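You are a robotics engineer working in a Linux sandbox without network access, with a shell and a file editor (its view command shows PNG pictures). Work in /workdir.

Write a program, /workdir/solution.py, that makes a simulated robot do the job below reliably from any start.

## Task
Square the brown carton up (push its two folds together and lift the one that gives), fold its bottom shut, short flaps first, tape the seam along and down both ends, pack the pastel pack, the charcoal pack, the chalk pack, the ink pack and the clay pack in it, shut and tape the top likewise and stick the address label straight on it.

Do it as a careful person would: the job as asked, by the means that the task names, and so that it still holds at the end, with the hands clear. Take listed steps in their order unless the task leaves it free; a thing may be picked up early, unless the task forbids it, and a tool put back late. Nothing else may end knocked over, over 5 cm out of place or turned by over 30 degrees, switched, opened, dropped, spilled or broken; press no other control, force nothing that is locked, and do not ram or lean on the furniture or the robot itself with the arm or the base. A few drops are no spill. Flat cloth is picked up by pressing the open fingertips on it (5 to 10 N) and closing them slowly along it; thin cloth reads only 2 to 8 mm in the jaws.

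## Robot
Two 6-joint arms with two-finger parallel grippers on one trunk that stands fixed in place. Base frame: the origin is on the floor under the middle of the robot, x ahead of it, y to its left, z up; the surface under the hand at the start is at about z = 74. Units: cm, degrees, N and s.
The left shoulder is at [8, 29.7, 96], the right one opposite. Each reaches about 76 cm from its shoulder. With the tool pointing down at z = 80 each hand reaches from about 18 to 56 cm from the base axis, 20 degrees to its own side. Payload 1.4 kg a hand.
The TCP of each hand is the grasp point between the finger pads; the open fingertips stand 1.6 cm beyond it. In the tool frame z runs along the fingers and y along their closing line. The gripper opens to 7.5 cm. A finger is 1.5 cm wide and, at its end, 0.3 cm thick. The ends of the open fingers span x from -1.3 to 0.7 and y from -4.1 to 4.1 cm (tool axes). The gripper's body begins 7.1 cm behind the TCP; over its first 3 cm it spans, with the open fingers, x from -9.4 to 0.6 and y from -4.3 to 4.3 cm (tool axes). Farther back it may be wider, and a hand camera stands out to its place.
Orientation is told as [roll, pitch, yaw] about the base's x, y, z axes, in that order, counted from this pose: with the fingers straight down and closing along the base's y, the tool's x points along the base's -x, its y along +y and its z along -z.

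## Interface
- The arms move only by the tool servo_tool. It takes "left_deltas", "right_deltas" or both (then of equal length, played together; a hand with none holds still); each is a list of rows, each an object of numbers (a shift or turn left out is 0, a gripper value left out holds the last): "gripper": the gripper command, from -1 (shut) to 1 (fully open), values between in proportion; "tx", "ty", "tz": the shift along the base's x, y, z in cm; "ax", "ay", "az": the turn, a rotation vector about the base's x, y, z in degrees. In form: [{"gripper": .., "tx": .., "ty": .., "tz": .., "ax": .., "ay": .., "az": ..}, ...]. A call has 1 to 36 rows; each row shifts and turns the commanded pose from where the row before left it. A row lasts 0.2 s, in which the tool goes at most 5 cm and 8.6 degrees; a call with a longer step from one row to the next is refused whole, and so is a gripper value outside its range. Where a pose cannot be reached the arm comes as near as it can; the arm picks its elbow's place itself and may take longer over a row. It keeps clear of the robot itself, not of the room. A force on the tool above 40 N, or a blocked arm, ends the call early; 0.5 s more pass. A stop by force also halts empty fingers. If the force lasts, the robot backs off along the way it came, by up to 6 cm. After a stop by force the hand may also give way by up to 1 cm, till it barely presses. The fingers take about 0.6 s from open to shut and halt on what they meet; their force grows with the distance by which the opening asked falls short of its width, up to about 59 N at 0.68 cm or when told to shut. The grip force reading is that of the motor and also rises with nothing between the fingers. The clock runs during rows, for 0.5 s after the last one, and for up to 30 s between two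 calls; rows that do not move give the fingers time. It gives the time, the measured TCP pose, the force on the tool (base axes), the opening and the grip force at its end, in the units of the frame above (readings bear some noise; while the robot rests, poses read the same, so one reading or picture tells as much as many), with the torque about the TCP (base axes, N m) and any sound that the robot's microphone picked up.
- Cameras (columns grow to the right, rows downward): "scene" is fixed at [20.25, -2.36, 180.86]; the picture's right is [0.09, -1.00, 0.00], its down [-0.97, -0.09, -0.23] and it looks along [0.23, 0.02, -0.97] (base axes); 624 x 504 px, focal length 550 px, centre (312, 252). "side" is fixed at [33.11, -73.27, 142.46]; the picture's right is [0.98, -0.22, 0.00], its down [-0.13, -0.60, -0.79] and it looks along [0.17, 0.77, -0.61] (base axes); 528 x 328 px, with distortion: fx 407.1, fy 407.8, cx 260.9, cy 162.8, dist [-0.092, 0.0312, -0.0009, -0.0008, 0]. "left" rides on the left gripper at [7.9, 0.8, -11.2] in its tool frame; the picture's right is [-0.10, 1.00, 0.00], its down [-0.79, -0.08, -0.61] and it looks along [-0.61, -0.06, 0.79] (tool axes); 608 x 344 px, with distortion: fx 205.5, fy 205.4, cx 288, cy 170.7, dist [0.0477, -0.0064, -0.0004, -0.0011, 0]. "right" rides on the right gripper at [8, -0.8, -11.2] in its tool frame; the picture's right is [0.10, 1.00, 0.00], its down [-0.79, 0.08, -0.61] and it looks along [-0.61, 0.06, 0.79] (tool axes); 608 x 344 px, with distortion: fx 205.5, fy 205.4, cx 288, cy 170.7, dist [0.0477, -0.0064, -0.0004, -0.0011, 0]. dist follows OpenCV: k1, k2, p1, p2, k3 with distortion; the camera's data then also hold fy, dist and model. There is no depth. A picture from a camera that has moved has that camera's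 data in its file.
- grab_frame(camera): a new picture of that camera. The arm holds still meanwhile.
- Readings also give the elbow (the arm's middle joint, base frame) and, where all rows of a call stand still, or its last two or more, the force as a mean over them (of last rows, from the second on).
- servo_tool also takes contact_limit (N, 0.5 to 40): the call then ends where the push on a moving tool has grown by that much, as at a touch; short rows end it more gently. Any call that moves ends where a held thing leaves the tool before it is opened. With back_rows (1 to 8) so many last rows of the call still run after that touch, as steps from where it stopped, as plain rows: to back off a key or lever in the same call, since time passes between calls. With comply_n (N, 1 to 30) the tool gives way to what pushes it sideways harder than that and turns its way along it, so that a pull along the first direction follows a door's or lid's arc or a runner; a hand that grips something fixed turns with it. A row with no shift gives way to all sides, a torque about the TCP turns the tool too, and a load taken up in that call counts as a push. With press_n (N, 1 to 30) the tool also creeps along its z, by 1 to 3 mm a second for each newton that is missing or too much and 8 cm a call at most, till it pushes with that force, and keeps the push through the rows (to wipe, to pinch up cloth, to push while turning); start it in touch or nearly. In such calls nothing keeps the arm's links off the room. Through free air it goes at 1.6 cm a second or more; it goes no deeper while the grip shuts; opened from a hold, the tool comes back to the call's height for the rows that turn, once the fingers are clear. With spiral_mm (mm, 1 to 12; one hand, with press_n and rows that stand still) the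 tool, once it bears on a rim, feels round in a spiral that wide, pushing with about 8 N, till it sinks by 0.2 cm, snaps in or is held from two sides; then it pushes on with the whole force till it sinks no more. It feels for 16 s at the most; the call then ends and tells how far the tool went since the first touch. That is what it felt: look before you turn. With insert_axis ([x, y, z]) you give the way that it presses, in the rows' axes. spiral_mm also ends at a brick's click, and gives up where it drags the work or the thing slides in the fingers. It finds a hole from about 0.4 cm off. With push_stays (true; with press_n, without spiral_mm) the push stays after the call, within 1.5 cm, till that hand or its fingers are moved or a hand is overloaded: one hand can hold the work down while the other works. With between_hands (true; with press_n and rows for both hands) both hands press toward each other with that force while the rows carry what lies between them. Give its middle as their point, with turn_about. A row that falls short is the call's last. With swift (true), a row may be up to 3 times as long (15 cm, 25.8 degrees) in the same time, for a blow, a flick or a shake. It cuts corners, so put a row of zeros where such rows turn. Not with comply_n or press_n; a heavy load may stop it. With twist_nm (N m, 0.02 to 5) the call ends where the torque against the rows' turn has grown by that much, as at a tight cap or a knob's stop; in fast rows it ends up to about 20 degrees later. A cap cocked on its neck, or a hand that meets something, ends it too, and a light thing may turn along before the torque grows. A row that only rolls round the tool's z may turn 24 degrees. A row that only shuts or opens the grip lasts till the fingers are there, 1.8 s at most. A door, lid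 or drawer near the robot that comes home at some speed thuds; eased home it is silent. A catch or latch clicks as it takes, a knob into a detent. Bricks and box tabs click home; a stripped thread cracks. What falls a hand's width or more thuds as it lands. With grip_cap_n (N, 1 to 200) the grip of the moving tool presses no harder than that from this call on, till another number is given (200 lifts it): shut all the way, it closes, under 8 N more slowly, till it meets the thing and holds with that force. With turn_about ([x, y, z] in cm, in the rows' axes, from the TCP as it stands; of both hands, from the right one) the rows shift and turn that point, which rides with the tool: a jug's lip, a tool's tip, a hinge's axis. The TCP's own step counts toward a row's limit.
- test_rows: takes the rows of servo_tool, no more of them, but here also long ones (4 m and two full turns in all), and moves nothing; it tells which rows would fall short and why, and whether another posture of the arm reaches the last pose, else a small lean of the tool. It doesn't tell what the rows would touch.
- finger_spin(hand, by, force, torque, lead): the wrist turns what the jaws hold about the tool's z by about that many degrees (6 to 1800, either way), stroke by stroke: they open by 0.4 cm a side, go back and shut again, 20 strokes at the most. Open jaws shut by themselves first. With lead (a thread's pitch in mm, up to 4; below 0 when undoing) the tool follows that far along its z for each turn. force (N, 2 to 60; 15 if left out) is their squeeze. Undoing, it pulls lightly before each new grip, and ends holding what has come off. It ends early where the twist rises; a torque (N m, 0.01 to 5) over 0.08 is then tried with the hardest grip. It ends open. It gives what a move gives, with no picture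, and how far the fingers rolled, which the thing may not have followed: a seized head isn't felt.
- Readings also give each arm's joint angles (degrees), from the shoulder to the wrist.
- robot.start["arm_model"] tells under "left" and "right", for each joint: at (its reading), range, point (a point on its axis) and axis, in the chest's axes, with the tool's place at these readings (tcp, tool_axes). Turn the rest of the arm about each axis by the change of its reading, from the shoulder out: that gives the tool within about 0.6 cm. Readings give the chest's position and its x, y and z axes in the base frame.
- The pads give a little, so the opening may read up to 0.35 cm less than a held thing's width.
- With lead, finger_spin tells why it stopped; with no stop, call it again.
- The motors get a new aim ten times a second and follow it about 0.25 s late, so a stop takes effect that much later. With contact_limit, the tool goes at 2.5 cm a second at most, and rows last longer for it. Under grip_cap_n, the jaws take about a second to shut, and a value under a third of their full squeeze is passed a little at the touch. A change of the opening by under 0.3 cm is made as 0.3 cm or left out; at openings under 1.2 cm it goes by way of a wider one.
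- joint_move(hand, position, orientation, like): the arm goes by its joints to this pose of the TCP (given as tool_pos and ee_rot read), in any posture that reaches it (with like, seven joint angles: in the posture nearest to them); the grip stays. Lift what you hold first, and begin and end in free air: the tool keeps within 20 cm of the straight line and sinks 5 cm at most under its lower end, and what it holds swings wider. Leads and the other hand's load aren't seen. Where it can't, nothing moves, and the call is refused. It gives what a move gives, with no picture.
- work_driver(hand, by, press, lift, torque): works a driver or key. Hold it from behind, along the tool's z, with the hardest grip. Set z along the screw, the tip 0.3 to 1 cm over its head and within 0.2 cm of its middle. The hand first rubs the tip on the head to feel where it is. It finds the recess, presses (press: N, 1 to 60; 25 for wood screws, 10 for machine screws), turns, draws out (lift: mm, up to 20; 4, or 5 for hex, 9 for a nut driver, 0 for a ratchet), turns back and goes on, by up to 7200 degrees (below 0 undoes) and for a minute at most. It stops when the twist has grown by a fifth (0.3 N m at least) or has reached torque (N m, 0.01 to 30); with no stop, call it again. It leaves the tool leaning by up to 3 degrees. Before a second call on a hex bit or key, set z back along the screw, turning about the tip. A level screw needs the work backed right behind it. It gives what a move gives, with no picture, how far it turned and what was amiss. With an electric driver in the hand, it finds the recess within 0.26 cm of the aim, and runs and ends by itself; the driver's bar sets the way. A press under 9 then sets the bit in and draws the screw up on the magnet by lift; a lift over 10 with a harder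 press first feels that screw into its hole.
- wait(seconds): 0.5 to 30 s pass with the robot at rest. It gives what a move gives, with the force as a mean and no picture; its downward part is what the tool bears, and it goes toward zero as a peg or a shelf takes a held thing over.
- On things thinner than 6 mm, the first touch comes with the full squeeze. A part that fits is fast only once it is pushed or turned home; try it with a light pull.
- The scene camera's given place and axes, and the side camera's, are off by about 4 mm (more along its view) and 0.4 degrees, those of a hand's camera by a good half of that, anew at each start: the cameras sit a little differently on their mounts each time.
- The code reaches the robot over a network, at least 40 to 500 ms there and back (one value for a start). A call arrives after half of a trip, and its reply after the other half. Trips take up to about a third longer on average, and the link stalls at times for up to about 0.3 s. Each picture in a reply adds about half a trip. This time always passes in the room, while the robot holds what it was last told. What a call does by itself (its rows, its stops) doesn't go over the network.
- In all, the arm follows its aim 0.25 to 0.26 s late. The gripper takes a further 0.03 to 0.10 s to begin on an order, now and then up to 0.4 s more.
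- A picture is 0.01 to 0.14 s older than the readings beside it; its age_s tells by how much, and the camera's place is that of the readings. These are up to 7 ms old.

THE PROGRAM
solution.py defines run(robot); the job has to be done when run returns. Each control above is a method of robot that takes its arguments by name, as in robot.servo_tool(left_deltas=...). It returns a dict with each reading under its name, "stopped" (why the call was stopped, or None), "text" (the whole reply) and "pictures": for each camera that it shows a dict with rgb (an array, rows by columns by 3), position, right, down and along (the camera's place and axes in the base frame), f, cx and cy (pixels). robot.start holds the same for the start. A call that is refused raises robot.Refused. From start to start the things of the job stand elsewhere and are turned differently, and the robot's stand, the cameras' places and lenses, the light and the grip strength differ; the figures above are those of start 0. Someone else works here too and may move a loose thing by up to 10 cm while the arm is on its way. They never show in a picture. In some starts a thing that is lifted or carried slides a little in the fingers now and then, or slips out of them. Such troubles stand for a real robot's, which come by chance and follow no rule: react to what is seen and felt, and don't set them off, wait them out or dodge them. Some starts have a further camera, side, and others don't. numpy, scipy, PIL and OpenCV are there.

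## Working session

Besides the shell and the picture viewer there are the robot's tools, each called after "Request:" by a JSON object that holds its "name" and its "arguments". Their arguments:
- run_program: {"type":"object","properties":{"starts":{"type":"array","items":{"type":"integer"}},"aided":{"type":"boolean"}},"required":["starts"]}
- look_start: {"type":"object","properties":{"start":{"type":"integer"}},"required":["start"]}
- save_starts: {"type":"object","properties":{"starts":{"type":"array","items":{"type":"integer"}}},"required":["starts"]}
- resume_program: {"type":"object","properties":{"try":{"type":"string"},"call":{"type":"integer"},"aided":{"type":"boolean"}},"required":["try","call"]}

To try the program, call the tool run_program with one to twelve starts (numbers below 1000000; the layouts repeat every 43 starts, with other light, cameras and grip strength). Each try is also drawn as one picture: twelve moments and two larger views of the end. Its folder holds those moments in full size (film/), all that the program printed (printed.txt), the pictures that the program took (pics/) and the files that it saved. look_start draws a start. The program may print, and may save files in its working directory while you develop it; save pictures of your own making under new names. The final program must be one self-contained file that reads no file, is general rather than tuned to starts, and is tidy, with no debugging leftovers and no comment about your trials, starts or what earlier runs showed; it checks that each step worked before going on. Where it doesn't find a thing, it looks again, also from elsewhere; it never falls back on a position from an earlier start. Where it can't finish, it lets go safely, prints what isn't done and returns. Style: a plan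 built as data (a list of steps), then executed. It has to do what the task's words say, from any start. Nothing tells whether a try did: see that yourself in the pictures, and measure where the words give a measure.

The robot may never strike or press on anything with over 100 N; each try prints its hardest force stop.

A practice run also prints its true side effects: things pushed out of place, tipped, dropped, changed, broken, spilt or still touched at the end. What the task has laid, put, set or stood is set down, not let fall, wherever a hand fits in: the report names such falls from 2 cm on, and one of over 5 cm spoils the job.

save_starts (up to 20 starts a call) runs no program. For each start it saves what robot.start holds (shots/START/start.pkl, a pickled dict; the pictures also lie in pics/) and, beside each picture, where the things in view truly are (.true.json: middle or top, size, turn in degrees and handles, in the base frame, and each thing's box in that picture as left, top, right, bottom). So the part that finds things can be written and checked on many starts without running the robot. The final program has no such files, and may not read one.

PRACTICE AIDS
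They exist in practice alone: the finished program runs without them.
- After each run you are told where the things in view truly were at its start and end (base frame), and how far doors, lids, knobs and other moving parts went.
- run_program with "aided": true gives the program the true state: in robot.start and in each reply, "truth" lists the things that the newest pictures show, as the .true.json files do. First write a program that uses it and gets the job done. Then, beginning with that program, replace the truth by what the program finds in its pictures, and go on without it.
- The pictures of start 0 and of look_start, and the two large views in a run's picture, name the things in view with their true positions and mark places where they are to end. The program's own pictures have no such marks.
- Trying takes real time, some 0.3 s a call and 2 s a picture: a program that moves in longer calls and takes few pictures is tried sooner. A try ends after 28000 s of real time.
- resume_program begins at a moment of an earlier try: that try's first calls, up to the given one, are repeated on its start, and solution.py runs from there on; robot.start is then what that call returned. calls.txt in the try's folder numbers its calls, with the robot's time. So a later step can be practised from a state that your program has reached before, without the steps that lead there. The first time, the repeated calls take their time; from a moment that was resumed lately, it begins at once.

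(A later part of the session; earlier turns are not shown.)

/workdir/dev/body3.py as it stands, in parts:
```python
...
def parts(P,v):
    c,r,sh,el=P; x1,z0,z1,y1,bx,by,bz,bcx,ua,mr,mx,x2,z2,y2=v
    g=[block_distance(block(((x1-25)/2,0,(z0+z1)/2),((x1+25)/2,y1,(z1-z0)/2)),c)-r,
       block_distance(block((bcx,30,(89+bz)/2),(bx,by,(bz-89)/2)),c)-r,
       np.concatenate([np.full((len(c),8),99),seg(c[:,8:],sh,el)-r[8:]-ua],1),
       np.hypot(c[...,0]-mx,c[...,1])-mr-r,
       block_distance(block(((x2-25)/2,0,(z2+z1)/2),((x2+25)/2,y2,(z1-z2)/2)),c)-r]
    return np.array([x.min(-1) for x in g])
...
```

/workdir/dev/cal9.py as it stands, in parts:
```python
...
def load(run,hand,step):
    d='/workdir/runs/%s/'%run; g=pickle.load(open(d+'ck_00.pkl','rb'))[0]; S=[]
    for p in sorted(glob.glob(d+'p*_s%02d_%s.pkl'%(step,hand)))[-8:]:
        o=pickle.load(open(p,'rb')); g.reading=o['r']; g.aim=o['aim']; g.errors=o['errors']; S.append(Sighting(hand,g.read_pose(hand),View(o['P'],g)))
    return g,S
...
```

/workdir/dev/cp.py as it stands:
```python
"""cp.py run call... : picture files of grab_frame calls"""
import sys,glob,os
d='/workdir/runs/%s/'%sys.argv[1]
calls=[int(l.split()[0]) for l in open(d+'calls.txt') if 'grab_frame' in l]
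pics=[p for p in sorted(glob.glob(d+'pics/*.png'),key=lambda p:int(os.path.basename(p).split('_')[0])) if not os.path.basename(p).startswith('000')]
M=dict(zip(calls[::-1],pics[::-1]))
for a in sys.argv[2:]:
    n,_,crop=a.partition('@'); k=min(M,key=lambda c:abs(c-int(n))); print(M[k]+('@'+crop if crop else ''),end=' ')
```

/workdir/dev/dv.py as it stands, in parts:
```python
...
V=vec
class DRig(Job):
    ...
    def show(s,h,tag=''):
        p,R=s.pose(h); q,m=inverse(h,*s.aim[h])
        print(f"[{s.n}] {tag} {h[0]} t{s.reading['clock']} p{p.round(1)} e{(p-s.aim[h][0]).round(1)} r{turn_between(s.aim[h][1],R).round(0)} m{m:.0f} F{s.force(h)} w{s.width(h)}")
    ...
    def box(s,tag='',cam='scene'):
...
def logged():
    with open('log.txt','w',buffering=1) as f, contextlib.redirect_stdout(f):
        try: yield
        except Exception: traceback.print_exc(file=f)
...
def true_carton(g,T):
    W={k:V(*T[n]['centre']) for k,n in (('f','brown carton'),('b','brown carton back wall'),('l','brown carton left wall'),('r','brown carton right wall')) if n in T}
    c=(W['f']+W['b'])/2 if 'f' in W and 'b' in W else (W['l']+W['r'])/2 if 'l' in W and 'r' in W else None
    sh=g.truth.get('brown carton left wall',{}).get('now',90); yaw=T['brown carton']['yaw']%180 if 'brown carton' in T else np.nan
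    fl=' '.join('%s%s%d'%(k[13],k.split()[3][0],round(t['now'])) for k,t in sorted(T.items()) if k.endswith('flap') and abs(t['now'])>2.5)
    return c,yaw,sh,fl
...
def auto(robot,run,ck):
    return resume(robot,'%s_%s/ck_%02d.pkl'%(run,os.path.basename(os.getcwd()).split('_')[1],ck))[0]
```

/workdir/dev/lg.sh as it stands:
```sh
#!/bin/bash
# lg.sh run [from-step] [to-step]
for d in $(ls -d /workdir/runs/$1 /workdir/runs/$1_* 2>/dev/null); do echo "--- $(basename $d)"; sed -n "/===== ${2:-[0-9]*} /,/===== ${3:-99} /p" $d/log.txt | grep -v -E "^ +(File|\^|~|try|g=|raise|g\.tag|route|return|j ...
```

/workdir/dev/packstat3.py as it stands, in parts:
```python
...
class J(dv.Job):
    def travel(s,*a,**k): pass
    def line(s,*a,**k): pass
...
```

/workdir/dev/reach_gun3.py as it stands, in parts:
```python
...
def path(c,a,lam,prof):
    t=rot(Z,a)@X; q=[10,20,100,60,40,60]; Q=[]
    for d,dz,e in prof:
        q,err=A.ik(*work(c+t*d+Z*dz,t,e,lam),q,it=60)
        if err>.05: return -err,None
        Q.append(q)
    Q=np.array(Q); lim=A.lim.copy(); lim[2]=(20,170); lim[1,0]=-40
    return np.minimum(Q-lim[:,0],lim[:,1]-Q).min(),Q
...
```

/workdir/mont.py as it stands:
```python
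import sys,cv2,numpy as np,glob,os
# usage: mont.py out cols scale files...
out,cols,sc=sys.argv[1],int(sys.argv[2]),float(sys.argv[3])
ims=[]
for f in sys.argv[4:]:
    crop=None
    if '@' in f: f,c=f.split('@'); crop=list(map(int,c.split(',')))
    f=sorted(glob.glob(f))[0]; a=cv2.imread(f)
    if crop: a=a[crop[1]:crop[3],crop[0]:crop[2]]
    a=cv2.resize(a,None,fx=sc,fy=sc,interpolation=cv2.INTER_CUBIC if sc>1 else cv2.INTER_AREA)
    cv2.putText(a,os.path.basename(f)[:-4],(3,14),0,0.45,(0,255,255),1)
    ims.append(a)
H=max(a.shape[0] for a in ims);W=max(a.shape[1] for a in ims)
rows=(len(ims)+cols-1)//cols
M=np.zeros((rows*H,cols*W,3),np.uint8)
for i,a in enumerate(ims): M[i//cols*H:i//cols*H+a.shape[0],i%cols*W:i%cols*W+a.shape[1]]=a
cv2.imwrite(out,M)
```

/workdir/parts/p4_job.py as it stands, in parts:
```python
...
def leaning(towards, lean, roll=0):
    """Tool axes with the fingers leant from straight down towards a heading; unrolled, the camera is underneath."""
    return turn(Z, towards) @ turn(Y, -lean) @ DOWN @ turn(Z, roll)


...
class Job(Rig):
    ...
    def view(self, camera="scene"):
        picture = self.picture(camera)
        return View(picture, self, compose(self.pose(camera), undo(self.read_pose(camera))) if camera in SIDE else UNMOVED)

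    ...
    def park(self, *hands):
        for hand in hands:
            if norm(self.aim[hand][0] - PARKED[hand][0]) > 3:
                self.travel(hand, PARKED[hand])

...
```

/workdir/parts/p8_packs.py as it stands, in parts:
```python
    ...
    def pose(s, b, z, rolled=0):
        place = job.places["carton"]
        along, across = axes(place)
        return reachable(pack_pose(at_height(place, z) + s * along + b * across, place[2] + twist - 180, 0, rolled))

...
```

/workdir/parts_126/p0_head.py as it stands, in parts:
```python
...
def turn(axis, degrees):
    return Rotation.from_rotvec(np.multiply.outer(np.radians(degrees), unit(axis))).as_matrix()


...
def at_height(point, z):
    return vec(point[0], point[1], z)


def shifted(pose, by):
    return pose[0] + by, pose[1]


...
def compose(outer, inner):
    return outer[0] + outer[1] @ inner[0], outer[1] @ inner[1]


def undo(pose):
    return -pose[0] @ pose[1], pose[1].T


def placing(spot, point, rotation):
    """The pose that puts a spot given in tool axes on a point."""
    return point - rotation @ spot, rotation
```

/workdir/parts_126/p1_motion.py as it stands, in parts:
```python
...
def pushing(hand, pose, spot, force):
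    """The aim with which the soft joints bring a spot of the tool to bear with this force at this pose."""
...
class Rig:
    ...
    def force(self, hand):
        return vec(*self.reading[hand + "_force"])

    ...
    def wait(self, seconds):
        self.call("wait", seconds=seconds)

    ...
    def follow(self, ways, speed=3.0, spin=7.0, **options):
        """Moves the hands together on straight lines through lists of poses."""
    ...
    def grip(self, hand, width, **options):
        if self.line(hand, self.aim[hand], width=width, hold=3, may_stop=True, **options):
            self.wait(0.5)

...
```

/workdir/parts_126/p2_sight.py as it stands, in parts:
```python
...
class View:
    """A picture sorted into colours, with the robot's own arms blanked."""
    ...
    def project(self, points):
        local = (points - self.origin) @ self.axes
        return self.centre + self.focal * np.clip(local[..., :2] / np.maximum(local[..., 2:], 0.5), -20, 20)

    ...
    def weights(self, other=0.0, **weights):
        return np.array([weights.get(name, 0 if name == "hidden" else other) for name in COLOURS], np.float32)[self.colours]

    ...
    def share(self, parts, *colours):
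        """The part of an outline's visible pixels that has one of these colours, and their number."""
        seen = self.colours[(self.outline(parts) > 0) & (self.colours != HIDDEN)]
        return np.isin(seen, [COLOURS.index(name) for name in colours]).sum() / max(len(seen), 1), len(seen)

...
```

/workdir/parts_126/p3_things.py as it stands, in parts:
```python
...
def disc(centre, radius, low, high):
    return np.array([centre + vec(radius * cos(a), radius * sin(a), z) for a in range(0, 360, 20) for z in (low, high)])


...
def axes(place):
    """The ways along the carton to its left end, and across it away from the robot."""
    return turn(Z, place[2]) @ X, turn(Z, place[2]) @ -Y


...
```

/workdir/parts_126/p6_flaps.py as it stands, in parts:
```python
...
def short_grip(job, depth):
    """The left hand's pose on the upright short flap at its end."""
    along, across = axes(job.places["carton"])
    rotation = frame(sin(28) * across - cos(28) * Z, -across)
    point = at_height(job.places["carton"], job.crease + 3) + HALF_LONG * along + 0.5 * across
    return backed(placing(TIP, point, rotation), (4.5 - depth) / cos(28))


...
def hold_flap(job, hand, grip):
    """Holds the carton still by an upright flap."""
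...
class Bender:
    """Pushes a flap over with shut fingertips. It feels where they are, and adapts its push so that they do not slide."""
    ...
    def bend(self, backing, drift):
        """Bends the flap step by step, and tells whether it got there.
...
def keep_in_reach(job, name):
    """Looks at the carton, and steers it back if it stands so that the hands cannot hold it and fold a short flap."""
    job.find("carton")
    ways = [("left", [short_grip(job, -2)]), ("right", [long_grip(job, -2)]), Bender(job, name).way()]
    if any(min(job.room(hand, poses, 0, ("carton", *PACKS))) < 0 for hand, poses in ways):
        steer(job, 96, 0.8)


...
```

```bash
cd /workdir/dev; export OMP_NUM_THREADS=1; cat > gunfit.py <<'E'
from dv import *
class Fake(Rig):
    def __init__(s,o): s.reading=o['r']; s.errors=o['errors']
def sight(view,gun,along,across,mode):
    def placed(values,points):
        return gun[0]+values[0]*along+values[1]*across+(points-ROLL)@(turn(along,values[2])@gun[1]).T+gun[1]@ROLL
    hub=disc(ROLL,3.6,2.5,2.6); roll=disc(ROLL,5.3,-2.4,2.4); end=disc(ROLLER,1.2,2.4,2.6)
    layers=[(lambda v:[placed(v,hub)],view.weights(-1,red=1)),(lambda v:[placed(v,roll)],view.weights(0,red=0.5,orange=1,yellow=1,mat=-1))]
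    if mode>0: layers.append((lambda v:[placed(v,end)],mode*view.weights(-1,dark=1,grey=0.5,orange=0)))
    v=view.fit(layers,[(s,b,0) for s in (-2,0,2) for b in (-2,0,2)],(1,1,3),lambda v:(2 if mode else 100)*v[2]**2)
    return v,placed(v,ROLLER),[placed(v,p) for p in (hub,roll,end)],view.share([placed(v,hub)],'red')
ims=[]
for f in sorted(glob.glob('/workdir/runs/%s/p*_scene.pkl'%sys.argv[1])):
    if not re.search(sys.argv[2],f): continue
    o=pickle.load(open(f,'rb')); g=Fake(o); view=View(o['P'],g); place=o['places']['carton']; along,across=axes(place)
    gun=compose(g.pose('right'),undo(REVERSED)); read=(gun[0]+gun[1]@ROLLER-at_height(place,0))
    T={t['name']:t for t in o['truth']}; G=T.get('red tape gun'); c,yaw,_,_=true_carton(type('G',(),{'truth':T}),T); tb=np.nan
    if c is not None: last=c,yaw
    if G:
        c,yaw=last; B=axes((0,0,yaw))[1]; H=V(*G['handles'][0])-c; d=V(*G['centre'])-V(*G['handles'][0]); tb=H@B+2.5*d@B
    print(f[-20:],'read %.1f true %.1f'%(read@across,tb),end=' | ')
    for mode in (0,1,3):
        t=time.time(); v,p,parts,share=sight(view,gun,along,across,mode); print(v.round(1),'%.1f'%((p-at_height(place,0))@across),end=' | ')
    print(np.round(share,2),'%.1fs'%(time.time()-t))
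    pal=np.array([(120,80,40),(128,128,128),(60,110,160),(0,140,255),(0,255,255),(0,0,255),(0,200,0),(255,0,0),(20,20,20),(255,255,255),(255,0,255)],np.uint8)
    c=view.project(parts[1].mean(0)).astype(int)
    for im in (view.rgb[:,:,::-1].copy(),pal[view.colours]):
        im=cv2.resize(im,None,fx=3,fy=3,interpolation=cv2.INTER_NEAREST)
        for p in parts: cv2.polylines(im,[cv2.convexHull((view.project(p)*3+1).astype(np.int32))],True,(0,255,0),1)
        ims.append(cv2.getRectSubPix(im,(390,390),(float(c[0]*3),float(c[1]*3+45))))
ims=ims[:8]; ims+=[ims[0]*0]*(8-len(ims)); cv2.imwrite('/workdir/v/m.png',np.vstack([np.hstack(ims[:4]),np.hstack(ims[4:])]))
E
python3 gunfit.py 129_start16 '_(g0|g5|h0|h1|h2)_'
```

```text
16/p013_g0_scene.pkl read 0.3 true 0.0 | [ 0.4 -0.1  0. ] 0.2 | [ 0.4 -0.2  1.1] -0.1 | [ 0.4 -0.1  0.7] 0.0 | [  1. 559.] 0.2s
16/p023_g5_scene.pkl read 1.3 true 1.0 | [ 0.4 -0.2 -0. ] 1.1 | [ 0.4 -0.2  0. ] 1.1 | [ 0.4 -0.2  0. ] 1.1 | [  0.99 145.  ] 0.2s
16/p025_h0_scene.pkl read 1.2 true 0.8 | [ 0.4 -0.1  0.2] 1.0 | [ 0.5 -0.1  1.1] 0.8 | [ 0.4 -0.1  1. ] 0.8 | [  0.99 624.  ] 0.2s
16/p026_h1_scene.pkl read 0.9 true 1.0 | [ 0.4 -0.   0.1] 0.8 | [ 0.3 -0.1  0.9] 0.6 | [ 0.3 -0.1  0.9] 0.7 | [  0.95 843.  ] 0.1s
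16/p027_h2_scene.pkl read 1.0 true 1.3 | [ 0.3 -0.   0. ] 1.0 | [ 0.3 -0.   0.6] 0.9 | [0.3 0.  0.9] 0.9 | [  0.95 825.  ] 0.2s
```

View /workdir/v/m.png

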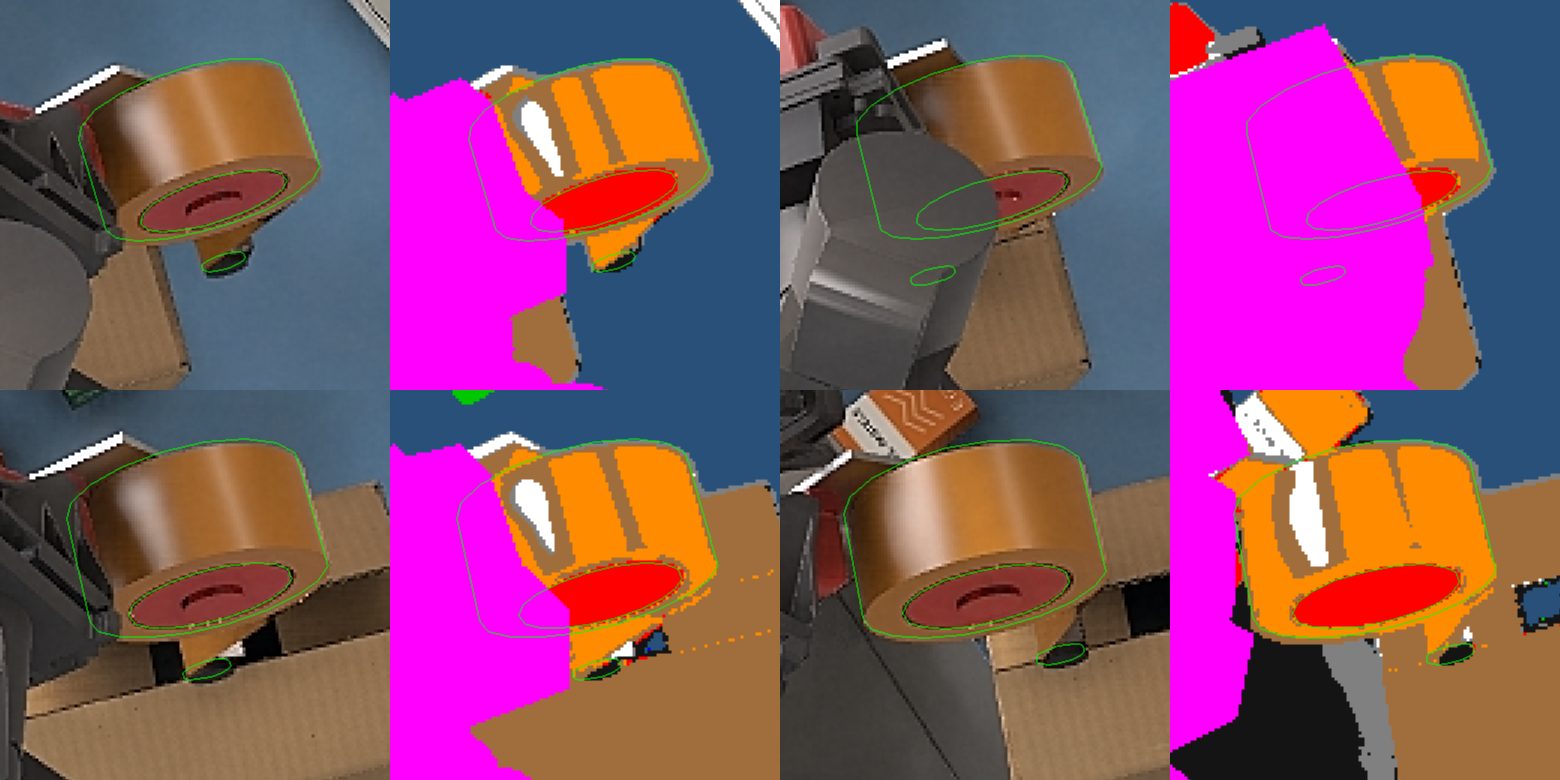

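```bash
cd /workdir; for d in runs/124_start{2,8,13,16,30,37} runs/126_start{2,30,37,53,64,69,78}; do echo -n "${d:5} "; grep -E "\] (seized|stowed|berth) (charcoal|chalk|ink|pastel)" $d/log.txt | sed -E 's/\[ +/[/g; s/ +/ /g' | python3 -c "
import sys,re
o={}
for l in sys.stdin:
    w=l.split(); k,n=w[2],w[3]
    s=re.search(r'\| s (\S+)',l)
    if k=='seized': o[n]=[l.split('|')[0].split()[-1]]
    elif k=='stowed': o[n].append(s[1] if s else '?')
    elif n in o: o[n]+=[s[1] if s else '?','m'+w[4].strip('[')]
print(' | '.join(n[:4]+' '+' '.join('%5s'%x for x in v) for n,v in o.items()))"; done
```

```text
124_start2 
124_start8 past  -0.0   0.2   0.4  m0.2 | char  -0.3  -0.1  -0.3 mNone | chal  -0.3  -0.3  -0.3 mNone | ink   0.2  -0.6  -0.3 m-0.3
124_start13 past  -0.2  -0.4  -0.1 m-0.2 | char  -0.3  -0.5  -0.6 mNone | chal  -0.6  -0.6  -0.6 m-0.5 | ink  -0.5  -0.8  -0.8 m-0.8
124_start16 past   0.1   0.3   0.4  m0.5 | char  -0.9  -0.7  -0.7 m-0.4 | chal  -0.1   0.1   0.1  m0.1 | ink   0.1  -0.4  -0.5 m-0.3
124_start30 
124_start37 
126_start2 past  -0.2   0.2   0.4   m0. | char   0.4  -1.2  -2.0  m-1. | chal  -0.3   0.1   0.0  m0.1 | ink   0.2  -0.0   0.2  m-0.
126_start30 past  -0.6  -0.4  -0.1  m0.3 | char  -0.2  -0.6  -0.7 m-0.5 | chal  -0.1  -0.2  -0.2 m-0.4 | ink   0.1  -0.2  -0.2 m-0.1
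126_start37 past   0.0  -0.4  -0.4 m-1.8 | char  -0.5  -1.1  -1.2  m-1. | chal   0.0  -0.5  -0.3 m-0.1 | ink     0  -0.4  -0.3 m-0.4
126_start53 past   0.1  -0.5  -0.2  m-0. | char   0.2  -1.1  -1.1 m-1.4 | chal   0.4   0.2   0.2   m0. | ink   0.5   0.0   0.1  m-0.
126_start64 past   0.2  -0.1   0.2 m-0.1 | char  -0.2  -1.1  -1.1 m-1.1 | chal  -0.1  -0.3  -0.2 m-0.4 | ink     0  -0.4  -0.2 m-0.1
126_start69 past  -0.5   0.0   0.2  m0.1 | char  -0.2  -0.4  -0.5 m-0.8 | chal   0.1  -0.4  -0.4 m-0.2 | ink  -0.2  -0.6  -0.5 m-0.5
126_start78 past   0.0   0.4   0.6 m-5.3 | char     0  -1.3  -1.3 mNone | chal  -0.1   0.4   0.5  m0.6 | ink     0  -0.4  -0.4 m-0.5
```

```bash
cd /workdir; grep -E "CHECKPOINT 07 " runs/126_start2/log.txt; cat > solution.py <<'E'
import sys; sys.path.insert(0,'/workdir/dev')
from dv import *
import dv
def run(robot):
    with logged():
        g=job=auto(robot,'126',7)
        name='right'; anchor='left'
        keep_in_reach(job,name); hold_flap(job, anchor, short_grip)
        bender, rest, origin = Bender(job, name), job.aim[anchor], job.pose(anchor)[0]
        bender.until=119
        bender.bend(lambda push: pushing(anchor, rest, 0 * Z, 0.6 * push * bender.out), lambda: (job.pose(anchor)[0] - origin) * (1, 1, 0))
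        top=job.aim['right']; a=bender.angle; bender.farther=bender.aside=0
        for hold in (3,3,3,30,60,120,240):
            g.box('held')
            for _ in range(max(hold//30,1)): job.wait(min(hold,30))
            g.box('after %d'%hold)
            job.line('right',*[bender.aim(at,off=off,held_as=a) for at,off in ((100,0),(75,1),(55,2.5))],speed=2,hold=3)
            g.box('   REST'); job.wait(10); g.box('   REST 10 s')
            job.line('right',*[bender.aim(at,f,held_as=a) for at,f in ((65,0),(80,3),(100,5))],top,speed=1.2,hold=2)
E
```

```text
CHECKPOINT 07 call 130 t 240.2
```

Request:
{"name": "resume_program", "arguments": {"try": "126_start2", "call": 130, "aided": true}}

```text
start 2: the program ran to its end; ended at 867 s after 83 calls; force stops 0; side effects: parcel left bottom is still touched; parcel right bottom is still touched; picture: runs/130_start2/film.png
truly, at the start (base frame, cm): brown carton middle [35.4, 7.2, 74.2], turned -86.0 degrees; pastel pack middle [27.0, 27.7, 75.2], turned -130.0 degrees; brown carton inside top [30.9, 7.0, 81.8], turned -86.0 degrees; charcoal pack middle [26.5, 37.1, 75.1], turned -88.0 degrees; chalk pack middle [54.3, 11.7, 75.4], turned -12.0 degrees; ink pack middle [40.9, 32.5, 76.0], turned 134.0 degrees; clay pack middle [53.9, 24.5, 75.2], turned 114.0 degrees; address label middle [60.7, -26.3, 81.5], turned -79.0 degrees; brown carton back bottom flap middle [27.4, -8.3, 75.1], turned to 0.0 degrees (shut 90.0, open 0.0); brown carton back wall middle [36.3, -7.7, 75.1], turned to 178.0 degrees (shut 90.0, open 0.0); brown carton front bottom flap middle [26.5, 6.7, 74.2], turned to 0.0 degrees (shut 90.0, open 0.0); brown carton right wall middle [36.5, -11.2, 74.4],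 turned to 2.0 degrees (shut 90.0, open 0.0); brown carton left bottom flap middle [26.7, 10.2, 74.8], turned to 0.0 degrees (shut 90.0, open 0.0); brown carton left wall middle [35.1, 10.8, 74.8], turned to 2.0 degrees (shut 90.0, open 0.0); brown carton back top flap middle [45.2, -7.2, 75.1], turned to 0.0 degrees (shut 90.0, open 0.0); brown carton left top flap middle [43.6, 11.3, 74.8], turned to 0.0 degrees (shut 90.0, open 0.0)
truly, at the end (base frame, cm): brown carton middle [47.0, 1.9, 86.6], turned 101.0 degrees; pastel pack middle [27.0, 27.7, 75.2], turned -130.0 degrees; brown carton inside top [39.4, 0.4, 91.1], turned 101.0 degrees; charcoal pack middle [26.5, 37.1, 75.1], turned -88.0 degrees; chalk pack middle [57.1, 14.4, 75.4], turned -11.0 degrees; ink pack middle [40.9, 32.5, 76.0], turned 134.0 degrees; clay pack middle [53.9, 24.5, 75.2], turned 114.0 degrees; address label middle [60.7, -26.3, 81.5], turned -79.0 degrees; brown carton right bottom flap middle [37.3, 11.2, 95.1], turned to -0.2 degrees (shut 90.0, open 0.0); brown carton left bottom flap middle [41.0, -8.1, 88.7], turned to 134.0 degrees (shut 90.0, open 0.0); brown carton left wall middle [41.6, -10.8, 86.6], turned to 91.8 degrees (shut 90.0, open 0.0); brown carton right wall middle [37.3, 11.1, 86.6], turned to 91.8 degrees (shut 90.0, open 0.0); brown carton back wall middle [32.0, -1.5, 86.6], turned to 88.2 degrees (shut 90.0, open 0.0); brown carton left top flap middle [41.6, -10.8, 78.2], turned to 0.2 degrees (shut 90.0, open 0.0); brown carton back bottom flap middle [32.0, -1.5, 95.5], turned to 0.4 degrees (shut 90.0, open 0.0); brown carton front bottom flap middle [47.2, 1.9, 95.5], turned to -2.9 degrees (shut 90.0, open 0.0)
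truly, parts that move: brown carton back bottom flap turns from 90 (shut) to 0 (open) degrees: 0 at the start, 0 to 0.6 on the way, 0.4 at the end; brown carton back wall turns from 90 (shut) to 0 (open) degrees: 178 at the start, 45 to 178 on the way, 88.2 at the end; brown carton front bottom flap turns from 90 (shut) to 0 (open) degrees: 0 at the start, -14.5 to 0.5 on the way, -2.9 at the end; brown carton right wall turns from 90 (shut) to 0 (open) degrees: 2 at the start, 2 to 103.9 on the way, 91.8 at the end; brown carton left bottom flap turns from 90 (shut) to 0 (open) degrees: 0 at the start, 0 to 141.6 on the way, 134 at the end; brown carton left wall turns from 90 (shut) to 0 (open) degrees: 2 at the start, 2 to 135 on the way, 91.8 at the end; brown carton back top flap turns from 90 (shut) to 0 (open) degrees: 0 at the start, 0 to 2.3 on the way, 0.6 at the end; brown carton left top flap turns from 90 (shut) to 0 (open) degrees: 0 at the start, 0 to 0.2 on the way, 0.2 at the end
```

```bash
cd /workdir; grep -E "held|after|REST|Error" runs/130_start2/log.txt | sed -E 's/ c \[.*shear//' | cut -c1-100
```

```text
held 92.2 fb-3 lb129 F [-1. -1.  2.] [-1.  1.  3.]
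after 3 92.2 fb-3 lb130 F [-0. -0.  2.] [0. 2. 2.]
   REST 92.1 fb-3 lb76 F [-1. -1.  2.] [-1. -0. -2.]
   REST 10 s 92.0 fb-3 lb76 F [-1. -1.  3.] [-0.  0. -2.]
held 92.0 fb-3 lb133 F [-0. -1.  3.] [-0.  1.  3.]
after 3 92.0 fb-3 lb133 F [-1. -1.  3.] [0. 2. 2.]
   REST 92.0 fb-3 lb80 F [-1. -1.  1.] [-1.  0. -2.]
   REST 10 s 92.0 fb-3 lb80 F [-1. -1.  2.] [ 0.  0. -1.]
held 91.8 fb-3 ft2 lb132 F [-1. -1.  2.] [-0.  1.  3.]
after 3 91.8 fb-3 ft2 lb132 F [-0. -1.  2.] [-0.  2.  3.]
   REST 91.8 fb-3 lb80 F [-1.  0.  2.] [-2.  0. -1.]
   REST 10 s 91.8 fb-3 lb80 F [-1. -1.  3.] [-0.  1. -1.]
held 91.8 fb-3 lb133 F [-1. -1.  1.] [0. 2. 3.]
after 30 91.8 fb-3 lb136 F [-0. -0.  2.] [-1.  1.  3.]
   REST 91.8 fb-3 lb82 F [-1. -0.  2.] [-1.  1. -1.]
   REST 10 s 91.8 fb-3 lb82 F [-1. -1.  2.] [-0.  0. -1.]
held 91.8 fb-3 lb133 F [-0. -1.  3.] [-0.  1.  3.]
after 60 91.8 fb-3 lb138 F [-1. -1.  3.] [-1.  1.  2.]
   REST 91.8 fb-3 lb83 F [ 0. -0.  3.] [-1.  0. -1.]
   REST 10 s 91.8 fb-3 lb83 F [ 0. -1.  2.] [-0.  0. -1.]
held 91.8 fb-3 ft2 lb133 F [-2. -1.  2.] [0. 0. 2.]
after 120 91.8 fb-3 lb139 F [-0. -1.  2.] [0. 1. 2.]
   REST 91.8 fb-3 lb84 F [-1. -1.  2.] [-0. -0. -2.]
   REST 10 s 91.8 fb-3 lb84 F [-0. -1.  2.] [ 1.  0. -1.]
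held 91.8 fb-3 ft2 lb135 F [-1. -1.  3.] [-0.  2.  2.]
after 240 91.7 fb-3 lb142 F [ 1. -1.  3.] [-0.  1.  1.]
   REST 91.7 fb-3 lb86 F [-0. -0.  2.] [-0.  0. -1.]
   REST 10 s 91.7 fb-3 lb86 F [ 0. -1.  3.] [ 0.  0. -1.]
```

```bash
cd /workdir; W=140 dev/lg.sh 126_start78 21 29 | awk '/TROUBLE/{n++} n>=1' | head -48; W=140 dev/lg.sh 126_start78 29 | head -12 
```

```text
TROUBLE [651] Failed fold_short:170 > finish:143
Could not fold the top's left short flap: the fingers slid off the left flap
===== 21 fold the top's left short flap
[658 t930] seek carton [38.8 0.2 92.1 90.2] err [1. -0. 1.1] lt100 rt76
[660 t936] seek carton [38.8 0.2 92. 90.5] err [1. -0. 1.] lt100 rt76
[664 t940] hold right 0.3 | c [37.8 0.2 79.2] yaw 91 lt100 rt76
[667 t946] left 102 55 7.2 -6.2 6 -1.2 -0.9 
[668 t948] left 65 52 11.1 -6.9 12.4 -1.2 -0.8 
TROUBLE [670] Failed fold_short:170 > finish:143
Could not fold the top's left short flap: the fingers slid off the left flap
===== 21 fold the top's left short flap
[677 t965] seek carton [46.2 -3.3 81.6 90. ] 
[679 t971] seek carton [46.2 -3.3 81.7 89.5] err [1.2 -0.3 0.7] lt100 rt75
[683 t976] hold right 0.3 | c [45.8 -3.8 79.2] yaw 75 ft-4 lt100 rt75
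[686 t983] left 102 38 6.5 -1.7 6 -5.9 -0.0 
[687 t985] left 48 59 14.3 -4.6 13.0 -1.2 0.2 
TROUBLE [689] Failed fold_short:170 > finish:143
Could not fold the top's left short flap: the fingers slid off the left flap
===== 29 put the gun back
--- 126_start78
===== 29 put the gun back
[696 t1004] seek gun [24.3 -53.5 62. ] err [1. -0.6 1. ]
[698 t1009] seek gun [23.5 -53.7 61.2] err [0.2 -0.8 0.2]
 !! [701] stopped in row 4 (right hand): the force on the tool passed its limit at 49 N (the readings are from after the
[701] l t1013.7 p[6.9 6.2 106.4] e[-4.1 -4.8 7.4] r[-16. 8. 3.] m10 F[-0.4 -0.1 -0.5] w0.0
[701] r t1013.7 p[25.9 -53.2 80.7] e[5.6 -1.2 2.1] r[-6. -11. -3.] m9 F[-0.4 3.1 10.9] w5.96
TROUBLE [701] Failed return_gun:103 > fetch_gun:91 > take_gun:43 > shift:267 > line:264 > follow:261 > play:237
Could not put the gun back: the move was stopped: stopped in row 4 (right hand): the force on the tool passed its limit at 49 N (the reading
===== 29 put the gun back
[709 t1027] seek gun [22.9 -53.7 54.5] err [0.9 -0.6 1.5]
[711 t1032] seek gun [21.7 -54.4 53.8] err [-0.3 -1.3 0.8]
```

```bash
cd /workdir/dev; cat > q3.py <<'E'
from dv import *
class Fake(Rig):
    def __init__(s,o): s.reading=o['r']; s.errors=o['errors']
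lo,hi=int(sys.argv[2]),int(sys.argv[3])
for f in sorted(glob.glob('/workdir/runs/%s/p*.pkl'%sys.argv[1])):
    o=pickle.load(open(f,'rb'))
    if lo<=o['n']<=hi:
        g=Fake(o); print(o['n'],f[-14:-4],*[(h[0],g.pose(h)[0].round(1).tolist(),(g.pose(h)[0]-o['aim'][h][0]).round(1).tolist(),np.delete(V(*o['r'][h+'_joint angles']),2).round().tolist(),g.force(h).round().tolist()) for h in SIDE])
E
python3 q3.py 126_start78 655 712 | sed -E 's/\.0\b//g; s/, /,/g'; sed -n '688,702p' ../runs/126_start78/calls.txt | tr '\n' ';'; cd ..; python3 mont.py v/m.png 3 1 $(python3 dev/cp.py 126_start78 696 698 709)
```

```text
658 _s21_scene ('l',[11.4,10.7,99.2],[0.4,-0.3,0.2],[77,-8,109,77,88,-5],[1,-1,0]) ('r',[11.3,-47,98.5],[0.3,0,-0.5],[-78,-11,113,77,88,-1],[-0,0,-2])
660 _s21_scene ('l',[11.4,10.8,99.2],[0.4,-0.2,0.2],[77,-8,109,77,88,-5],[1,-2,0]) ('r',[31.8,-12.6,95.4],[0.3,-0.5,0.5],[20,-8,122,45,46,-65],[-0,-0,1])
677 _s21_scene ('l',[6.9,6.2,106.4],[-4.1,-4.8,7.4],[83,-10,94,80,80,4],[2,-1,2]) ('r',[15.1,-47.5,99.7],[4.1,-0.5,0.7],[-64,-7,106,80,97,16],[-0,-0,-1])
679 _s21_scene ('l',[6.8,6.2,106.4],[-4.2,-4.8,7.4],[83,-10,94,80,80,4],[1,-2,1]) ('r',[40.7,-14.9,96.6],[3.9,-0.8,1.7],[13,-2,117,31,52,-50],[-1,-1,1])
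696 _s29_scene ('l',[6.9,6.2,106.5],[-4.1,-4.8,7.5],[83,-10,94,80,80,5],[1,-2,2]) ('r',[14.8,-47.4,99.6],[3.8,-0.4,0.6],[-64,-6,107,80,97,16],[1,-0,-1])
698 _s29_right ('l',[6.9,6.2,106.4],[-4.1,-4.8,7.4],[83,-10,94,80,80,5],[1,-2,2]) ('r',[28.7,-52.9,83.9],[3.8,-0.8,1.8],[-40,8,130,30,88,-99],[-1,0,1])
709 _s29_scene ('l',[6.5,6.1,106.4],[-4.5,-4.9,7.4],[83,-9,94,80,79,6],[0,-1,1]) ('r',[11.2,-46.9,98.4],[0.2,0.1,-0.6],[-78,-11,113,76,88,-2],[1,0,-1])
711 _s29_right ('l',[6.5,6.2,106.4],[-4.5,-4.8,7.4],[83,-9,94,80,79,6],[-1,-2,1]) ('r',[24,-52.7,82.6],[0.2,-0.2,0.5],[-46,10,131,36,88,-100],[0,-0,1])
688 986.4 s servo_tool;689 989.0 s servo_tool;690 991.0 s servo_tool;691 992.6 s servo_tool;692 994.1 s servo_tool;693 995.7 s servo_tool;694 999.0 s servo_tool;695 1004.2 s servo_tool;696 1004.3 s grab_frame;697 1009.7 s servo_tool;698 1009.8 s grab_frame;699 1011.1 s servo_tool;700 1012.3 s servo_tool;701 1013.7 s servo_tool;702 1015.7 s servo_tool;
```

View /workdir/v/m.png

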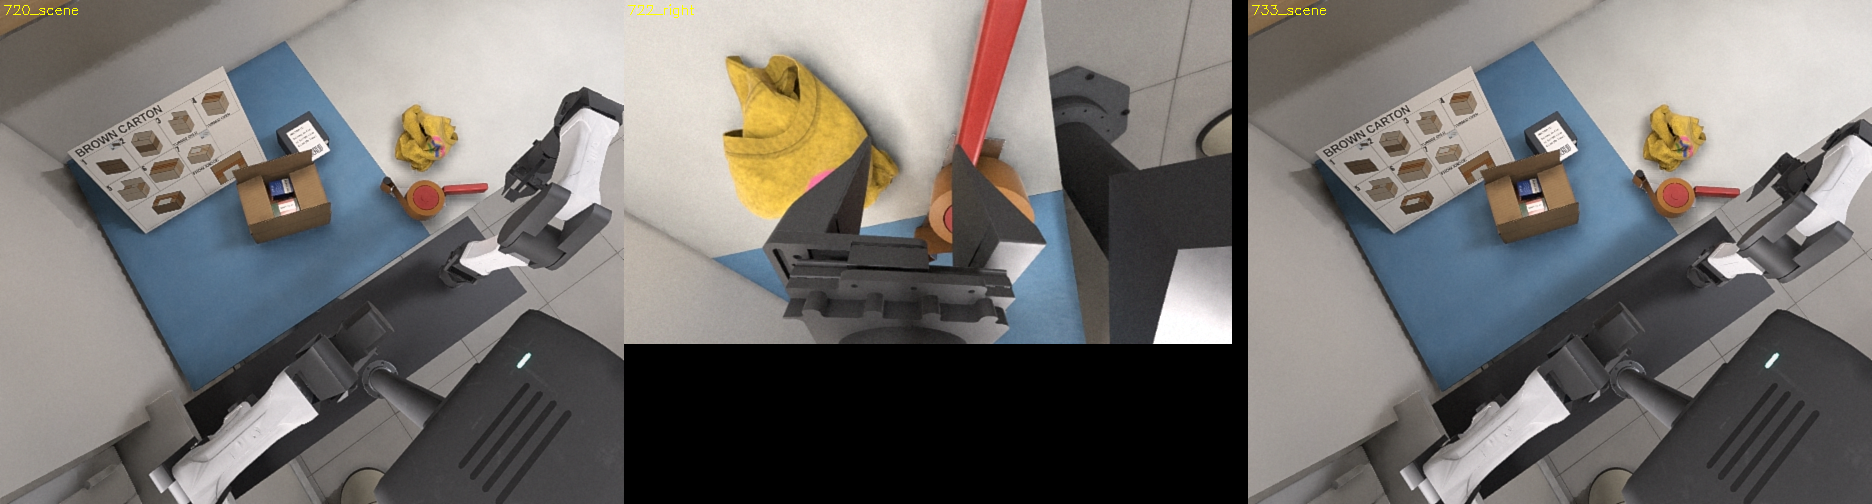

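```bash
cd /workdir; cat > solution.py <<'E'
import sys; sys.path.insert(0,'/workdir/dev')
from dv import *
import dv
def run(robot):
    with logged():
        g=job=auto(robot,'126',7)
        seen=set()
        old=g.call
        def call(c,**k):
            r=old(c,**k)
            for l in r['text'].split('\n'):
                key=re.sub(r'[-\d.]+','',l)
                if key not in seen: seen.add(key); print('  TEXT',g.n,l[:400])
            return r
        g.call=call
        name='right'; anchor='left'
        keep_in_reach(job,name); hold_flap(job, anchor, short_grip)
        rest=g.aim['left']; R=g.aim['right']
        # right hand pushes on the carton's end wall, held by the left
        b=Bender(job,name); a=b.aim(0,off=2.7); a=shifted(a,-7*Z)
        g.travel('right',shifted(a,6*Z),width=0,hold=2); g.line('right',a,hold=2); g.show('right','before')
        for d in (6,9,12,15):
            for h in SIDE: g.show(h,'start %d'%d)
            try: g.follow({'right':[shifted(a,-d*b.out)],'left':[shifted(rest,0.5*d*b.out)]},speed=1.5,hold=1)
            except Failed as e: print(e)
            for h in SIDE: g.show(h,'pushed %d'%d)
            g.follow({h:[g.aim[h]] for h in SIDE})
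            g.follow({'right':[a],'left':[rest]},speed=1.5,hold=2)
        for h in SIDE: g.show(h,'end')
E
```

```text
(no output)
```

Request:
{"name": "resume_program", "arguments": {"try": "126_start2", "call": 130, "aided": false}}

```text
start 2: the program ran to its end; ended at 279 s after 21 calls; force stops 0; side effects: parcel left is still touched; parcel right bottom is still touched; picture: runs/131_start2/film.png
truly, at the start (base frame, cm): brown carton middle [35.4, 7.2, 74.2], turned -86.0 degrees; pastel pack middle [27.0, 27.7, 75.2], turned -130.0 degrees; brown carton inside top [30.9, 7.0, 81.8], turned -86.0 degrees; charcoal pack middle [26.5, 37.1, 75.1], turned -88.0 degrees; chalk pack middle [54.3, 11.7, 75.4], turned -12.0 degrees; ink pack middle [40.9, 32.5, 76.0], turned 134.0 degrees; clay pack middle [53.9, 24.5, 75.2], turned 114.0 degrees; address label middle [60.7, -26.3, 81.5], turned -79.0 degrees; brown carton back bottom flap middle [27.4, -8.3, 75.1], turned to 0.0 degrees (shut 90.0, open 0.0); brown carton back wall middle [36.3, -7.7, 75.1], turned to 178.0 degrees (shut 90.0, open 0.0); brown carton front bottom flap middle [26.5, 6.7, 74.2], turned to 0.0 degrees (shut 90.0, open 0.0); brown carton right wall middle [36.5, -11.2, 74.4], turned to 2.0 degrees (shut 90.0, open 0.0); brown carton left bottom flap middle [26.7, 10.2, 74.8], turned to 0.0 degrees (shut 90.0, open 0.0); brown carton left wall middle [35.1, 10.8, 74.8], turned to 2.0 degrees (shut 90.0, open 0.0); brown carton back top flap middle [45.2, -7.2, 75.1], turned to 0.0 degrees (shut 90.0, open 0.0); brown carton left top flap middle [43.6, 11.3, 74.8], turned to 0.0 degrees (shut 90.0, open 0.0)
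truly, at the end (base frame, cm): brown carton middle [50.0, 2.6, 86.6], turned 121.0 degrees; pastel pack middle [27.0, 27.7, 75.2], turned -130.0 degrees; brown carton inside top [43.3, -1.3, 91.1], turned 121.0 degrees; charcoal pack middle [26.5, 37.1, 75.1], turned -88.0 degrees; chalk pack middle [57.1, 14.4, 75.4], turned -11.0 degrees; ink pack middle [40.9, 32.5, 76.0], turned 134.0 degrees; clay pack middle [53.9, 24.5, 75.2], turned 114.0 degrees; address label middle [60.7, -26.3, 81.5], turned -79.0 degrees; brown carton right bottom flap middle [36.8, 10.6, 95.1], turned to 0.7 degrees (shut 90.0, open 0.0); brown carton left bottom flap middle [48.0, -8.6, 95.1], turned to 1.4 degrees (shut 90.0, open 0.0); brown carton left wall middle [48.1, -8.7, 86.6], turned to 70.6 degrees (shut 90.0, open 0.0); brown carton right wall middle [36.8, 10.7, 86.6], turned to 70.6 degrees (shut 90.0, open 0.0); brown carton back bottom flap middle [34.8, -0.6, 95.5], turned to -1.5 degrees (shut 90.0, open 0.0); brown carton back wall middle [34.9, -0.5, 86.6], turned to 109.4 degrees (shut 90.0, open 0.0); brown carton left top flap middle [48.1, -8.6, 78.2], turned to 0.2 degrees (shut 90.0, open 0.0); brown carton front bottom flap middle [50.1, 2.7, 95.5], turned to -3.0 degrees (shut 90.0, open 0.0)
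truly, parts that move: brown carton back bottom flap turns from 90 (shut) to 0 (open) degrees: 0 at the start, -4.3 to 0.5 on the way, -1.5 at the end; brown carton back wall turns from 90 (shut) to 0 (open) degrees: 178 at the start, 90.4 to 178 on the way, 109.4 at the end; brown carton front bottom flap turns from 90 (shut) to 0 (open) degrees: 0 at the start, -3 to 0 on the way, -3 at the end; brown carton right wall turns from 90 (shut) to 0 (open) degrees: 2 at the start, 2 to 89.6 on the way, 70.6 at the end; brown carton left bottom flap turns from 90 (shut) to 0 (open) degrees: 0 at the start, 0 to 10.4 on the way, 1.4 at the end; brown carton left wall turns from 90 (shut) to 0 (open) degrees: 2 at the start, 2 to 89.6 on the way, 70.6 at the end; brown carton back top flap turns from 90 (shut) to 0 (open) degrees: 0 at the start, 0 to 0 on the way, 0 at the end; brown carton left top flap turns from 90 (shut) to 0 (open) degrees: 0 at the start, 0 to 0.2 on the way, 0.2 at the end
```

```bash
cd /workdir; cut -c1-420 runs/131_start2/log.txt
```

```text
  TEXT 131 taken
[131 t240] seek carton [ 39.5  -0.5 103.6  90.9] 
  TEXT 132 clock: 245.4
  TEXT 132 left_tool_pos: [34.5, 9.82, 102.46]
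  TEXT 132 left_ee_rot: [-6.3, -26.5, 19.0]
  TEXT 132 left_force: [0.5, 0.5, 1.0]
  TEXT 132 left_moment: [0.01, 0.01, 0.01]
  TEXT 132 left_width: 4.96
  TEXT 132 left_finger_force: 0.1
  TEXT 132 left_joint angles: [38.4, 4.3, 0.0, 90.7, 64.5, 108.3, 52.6]
  TEXT 132 left_elbow: [9.1, 27.52, 122.29]
  TEXT 132 right_tool_pos: [10.78, -48.96, 98.84]
  TEXT 132 right_ee_rot: [0.9, -5.1, -77.5]
  TEXT 132 right_force: [-0.3, -0.7, 1.2]
  TEXT 132 right_moment: [0.0, -0.01, -0.06]
  TEXT 132 right_width: 0.0
  TEXT 132 right_finger_force: 44.3
  TEXT 132 right_joint angles: [-76.8, -11.8, 0.0, 112.6, 74.1, 89.1, 0.8]
  TEXT 132 right_elbow: [5.18, -26.7, 121.81]
  TEXT 132 left joints allow a turn about the tool's z of: [180.0, -60.0]
  TEXT 132 chest position: [-0.01, -0.02, 96.01]
  TEXT 132 chest axes: [[1.0, 0.0, 0.0], [0.0, 1.0, 0.0], [0.0, 0.0, 1.0]]
[133 t245] seek carton [ 39.5  -0.5 103.1  87.2] 
  TEXT 136 left_mean force: [-1.42, 0.0, 0.92]
  TEXT 136 right_mean force: [0.37, -0.69, 0.17]
[137 t250] hold left 0.2 | c None yaw nan shear 90 
  TEXT 138 right joints allow a turn about the tool's z of: [120.0, -110.0]
[139] before r t256.6 p[ 42.8 -15.7  92.2] e[ 0.2 -0.5  0.7] r[-0. -0. -1.] m23 F[0.8 0.9 1.2] w0.0
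[139] start 6 l t256.6 p[36.5 10.5 95.3] e[-0.1 -0.   0.4] r[ 0. -0.  0.] m35 F[-2.2 -0.2  1.8] w0.25
[139] start 6 r t256.6 p[ 42.8 -15.7  92.2] e[ 0.2 -0.5  0.7] r[-0. -0. -1.] m23 F[0.8 0.9 1.2] w0.0
[140] pushed 6 l t258.5 p[36.9  9.9 95.2] e[-0.5  2.3  0.3] r[4. 1. 0.] m30 F[-2.3  6.   2.5] w0.25
[140] pushed 6 r t258.5 p[ 42.2 -11.8  91.1] e[ 0.9 -2.5 -0.4] r[-4. -1. -1.] m24 F[ 3.3 -5.2  1.8] w0.0
[142] start 9 l t261.4 p[37.  10.3 95.3] e[ 0.3 -0.1  0.4] r[ 1. -0.  0.] m35 F[ 2.1 -1.1  5. ] w0.25
[142] start 9 r t261.4 p[ 42.5 -15.3  91.4] e[-0.2 -0.2 -0.1] r[-0. -0. -0.] m23 F[-2.8  0.7 -0.7] w0.0
[143] pushed 9 l t263.5 p[36.7 10.5 95.2] e[-1.   4.4  0.3] r[9. 2. 0.] m28 F[-2.9  8.4  2.3] w0.25
[143] pushed 9 r t263.5 p[ 42.  -10.4  90.8] e[ 1.4 -4.1 -0.7] r[-6. -2. -2.] m24 F[ 1.3 -9.6  3.2] w0.0
[145] start 12 l t266.7 p[36.8 10.2 95.3] e[ 0.2 -0.3  0.4] r[ 1. -0.  0.] m35 F[ 0.8 -1.9  4. ] w0.25
[145] start 12 r t266.7 p[ 42.4 -15.2  91.4] e[-0.2 -0.  -0.1] r[-1. -0. -0.] m23 F[-0.8  0.8 -0.9] w0.0
[146] pushed 12 l t269.3 p[36.5 11.1 95.1] e[-1.5  6.5  0.2] r[14.  3. -0.] m25 F[-4.5 13.3  0.8] w0.25
[146] pushed 12 r t269.3 p[41.7 -9.  90.7] e[ 1.8 -5.6 -0.8] r[-9. -3. -3.] m23 F[  0.8 -14.5   3. ] w0.0
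[148] start 15 l t272.9 p[36.7 10.4 95.3] e[ 0.  -0.   0.4] r[ 1. -0. -0.] m35 F[ 0.9 -2.6  4.6] w0.25
[148] start 15 r t272.9 p[ 42.5 -15.3  91.3] e[-0.2 -0.1 -0.2] r[-0. -0. -1.] m23 F[-1.2  0.4  0.2] w0.0
   !! [149] ['left hand out of reach, approached as far as the arm can: row 10 (row 10: the arm would meet the other arm; short by 0.6 cm and 0.0 degrees)']
  TEXT 149 left hand out of reach, approached as far as the arm can: row 10 (row 10: the arm would meet the other arm; short by 0.6 cm and 0.0 degrees)
the move was stopped: out of reach
[149] pushed 15 l t275.6 p[35.4 11.5 95. ] e[0. 0. 0.] r[0. 0. 0.] m19 F[-7.8 14.5  2.6] w0.28
[149] pushed 15 r t275.6 p[42.6 -6.8 90.7] e[0. 0. 0.] r[0. 0. 0.] m23 F[  2.5 -15.6   0.9] w0.0
[151] end l t278.8 p[36.1  9.3 95.2] e[-0.5 -1.1  0.3] r[-0. -1. -1.] m35 F[-5.3  8.9 18.3] w0.28
[151] end r t278.8 p[ 41.5 -11.2  91.3] e[-1.2  3.9 -0.2] r[3. 1. 2.] m23 F[ 1.5 -4.3 -0.6] w0.0
```

```bash
cd /workdir; cat > solution.py <<'E'
import sys; sys.path.insert(0,'/workdir/dev')
from dv import *
import dv
def run(robot):
    with logged():
        g=job=auto(robot,'126',7)
        seen=set()
        old=g.call
        def call(c,**k):
            r=old(c,**k)
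            for l in r['text'].split('\n'):
                key=re.sub(r'[-\d.]+','',l)
                if key not in seen:
                    seen.add(key)
                    if not re.match('(left|right)_|chest|clock',l): print('  TEXT',g.n,l[:500])
            return r
        g.call=call
        name='right'; anchor='left'
        keep_in_reach(job,name); hold_flap(job, anchor, short_grip)
        rest=g.aim['left']
        b=Bender(job,name); a=b.aim(0,off=2.7); a=shifted(a,-7*Z)
        g.travel('right',shifted(a,6*Z),width=0,hold=2); g.line('right',a,hold=2); g.show('right','before')
        for d in (6.5,7.5,8.5,10,12,14):
            try: g.follow({'right':[shifted(a,-(2+0.9*d)*b.out)],'left':[rest]},speed=1.5,hold=1)
            except Failed as e: print(e)
            for h in SIDE: g.show(h,'pushed %d'%d)
        g.follow({'right':[a],'left':[rest]},speed=1.5,hold=2)
        for h in SIDE: g.show(h,'end')
        g.line('right',shifted(a,3*b.out)); g.park('right'); g.grip('left',5); g.line('left',short_grip(g,-2)); g.park('left')
        p=placing(TIP,V(42,-27,74.5),leaning(10,62))
        g.travel('right',shifted(p,5*Z),hold=1); g.show('right','over')
        for d in (3,5,7,8,9,10,11,12,14):
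            try: g.line('right',(p[0]-0.4*d*Z,p[1]) if 0 else pushing('right',p,TIP,-1.9*d*Z),speed=1.5,hold=1)
            except Failed as e: print(e); break
            g.show('right','pressed %d'%d)
        g.line('right',shifted(p,5*Z),hold=2); g.show('right','over')
E
```

```text
(no output)
```

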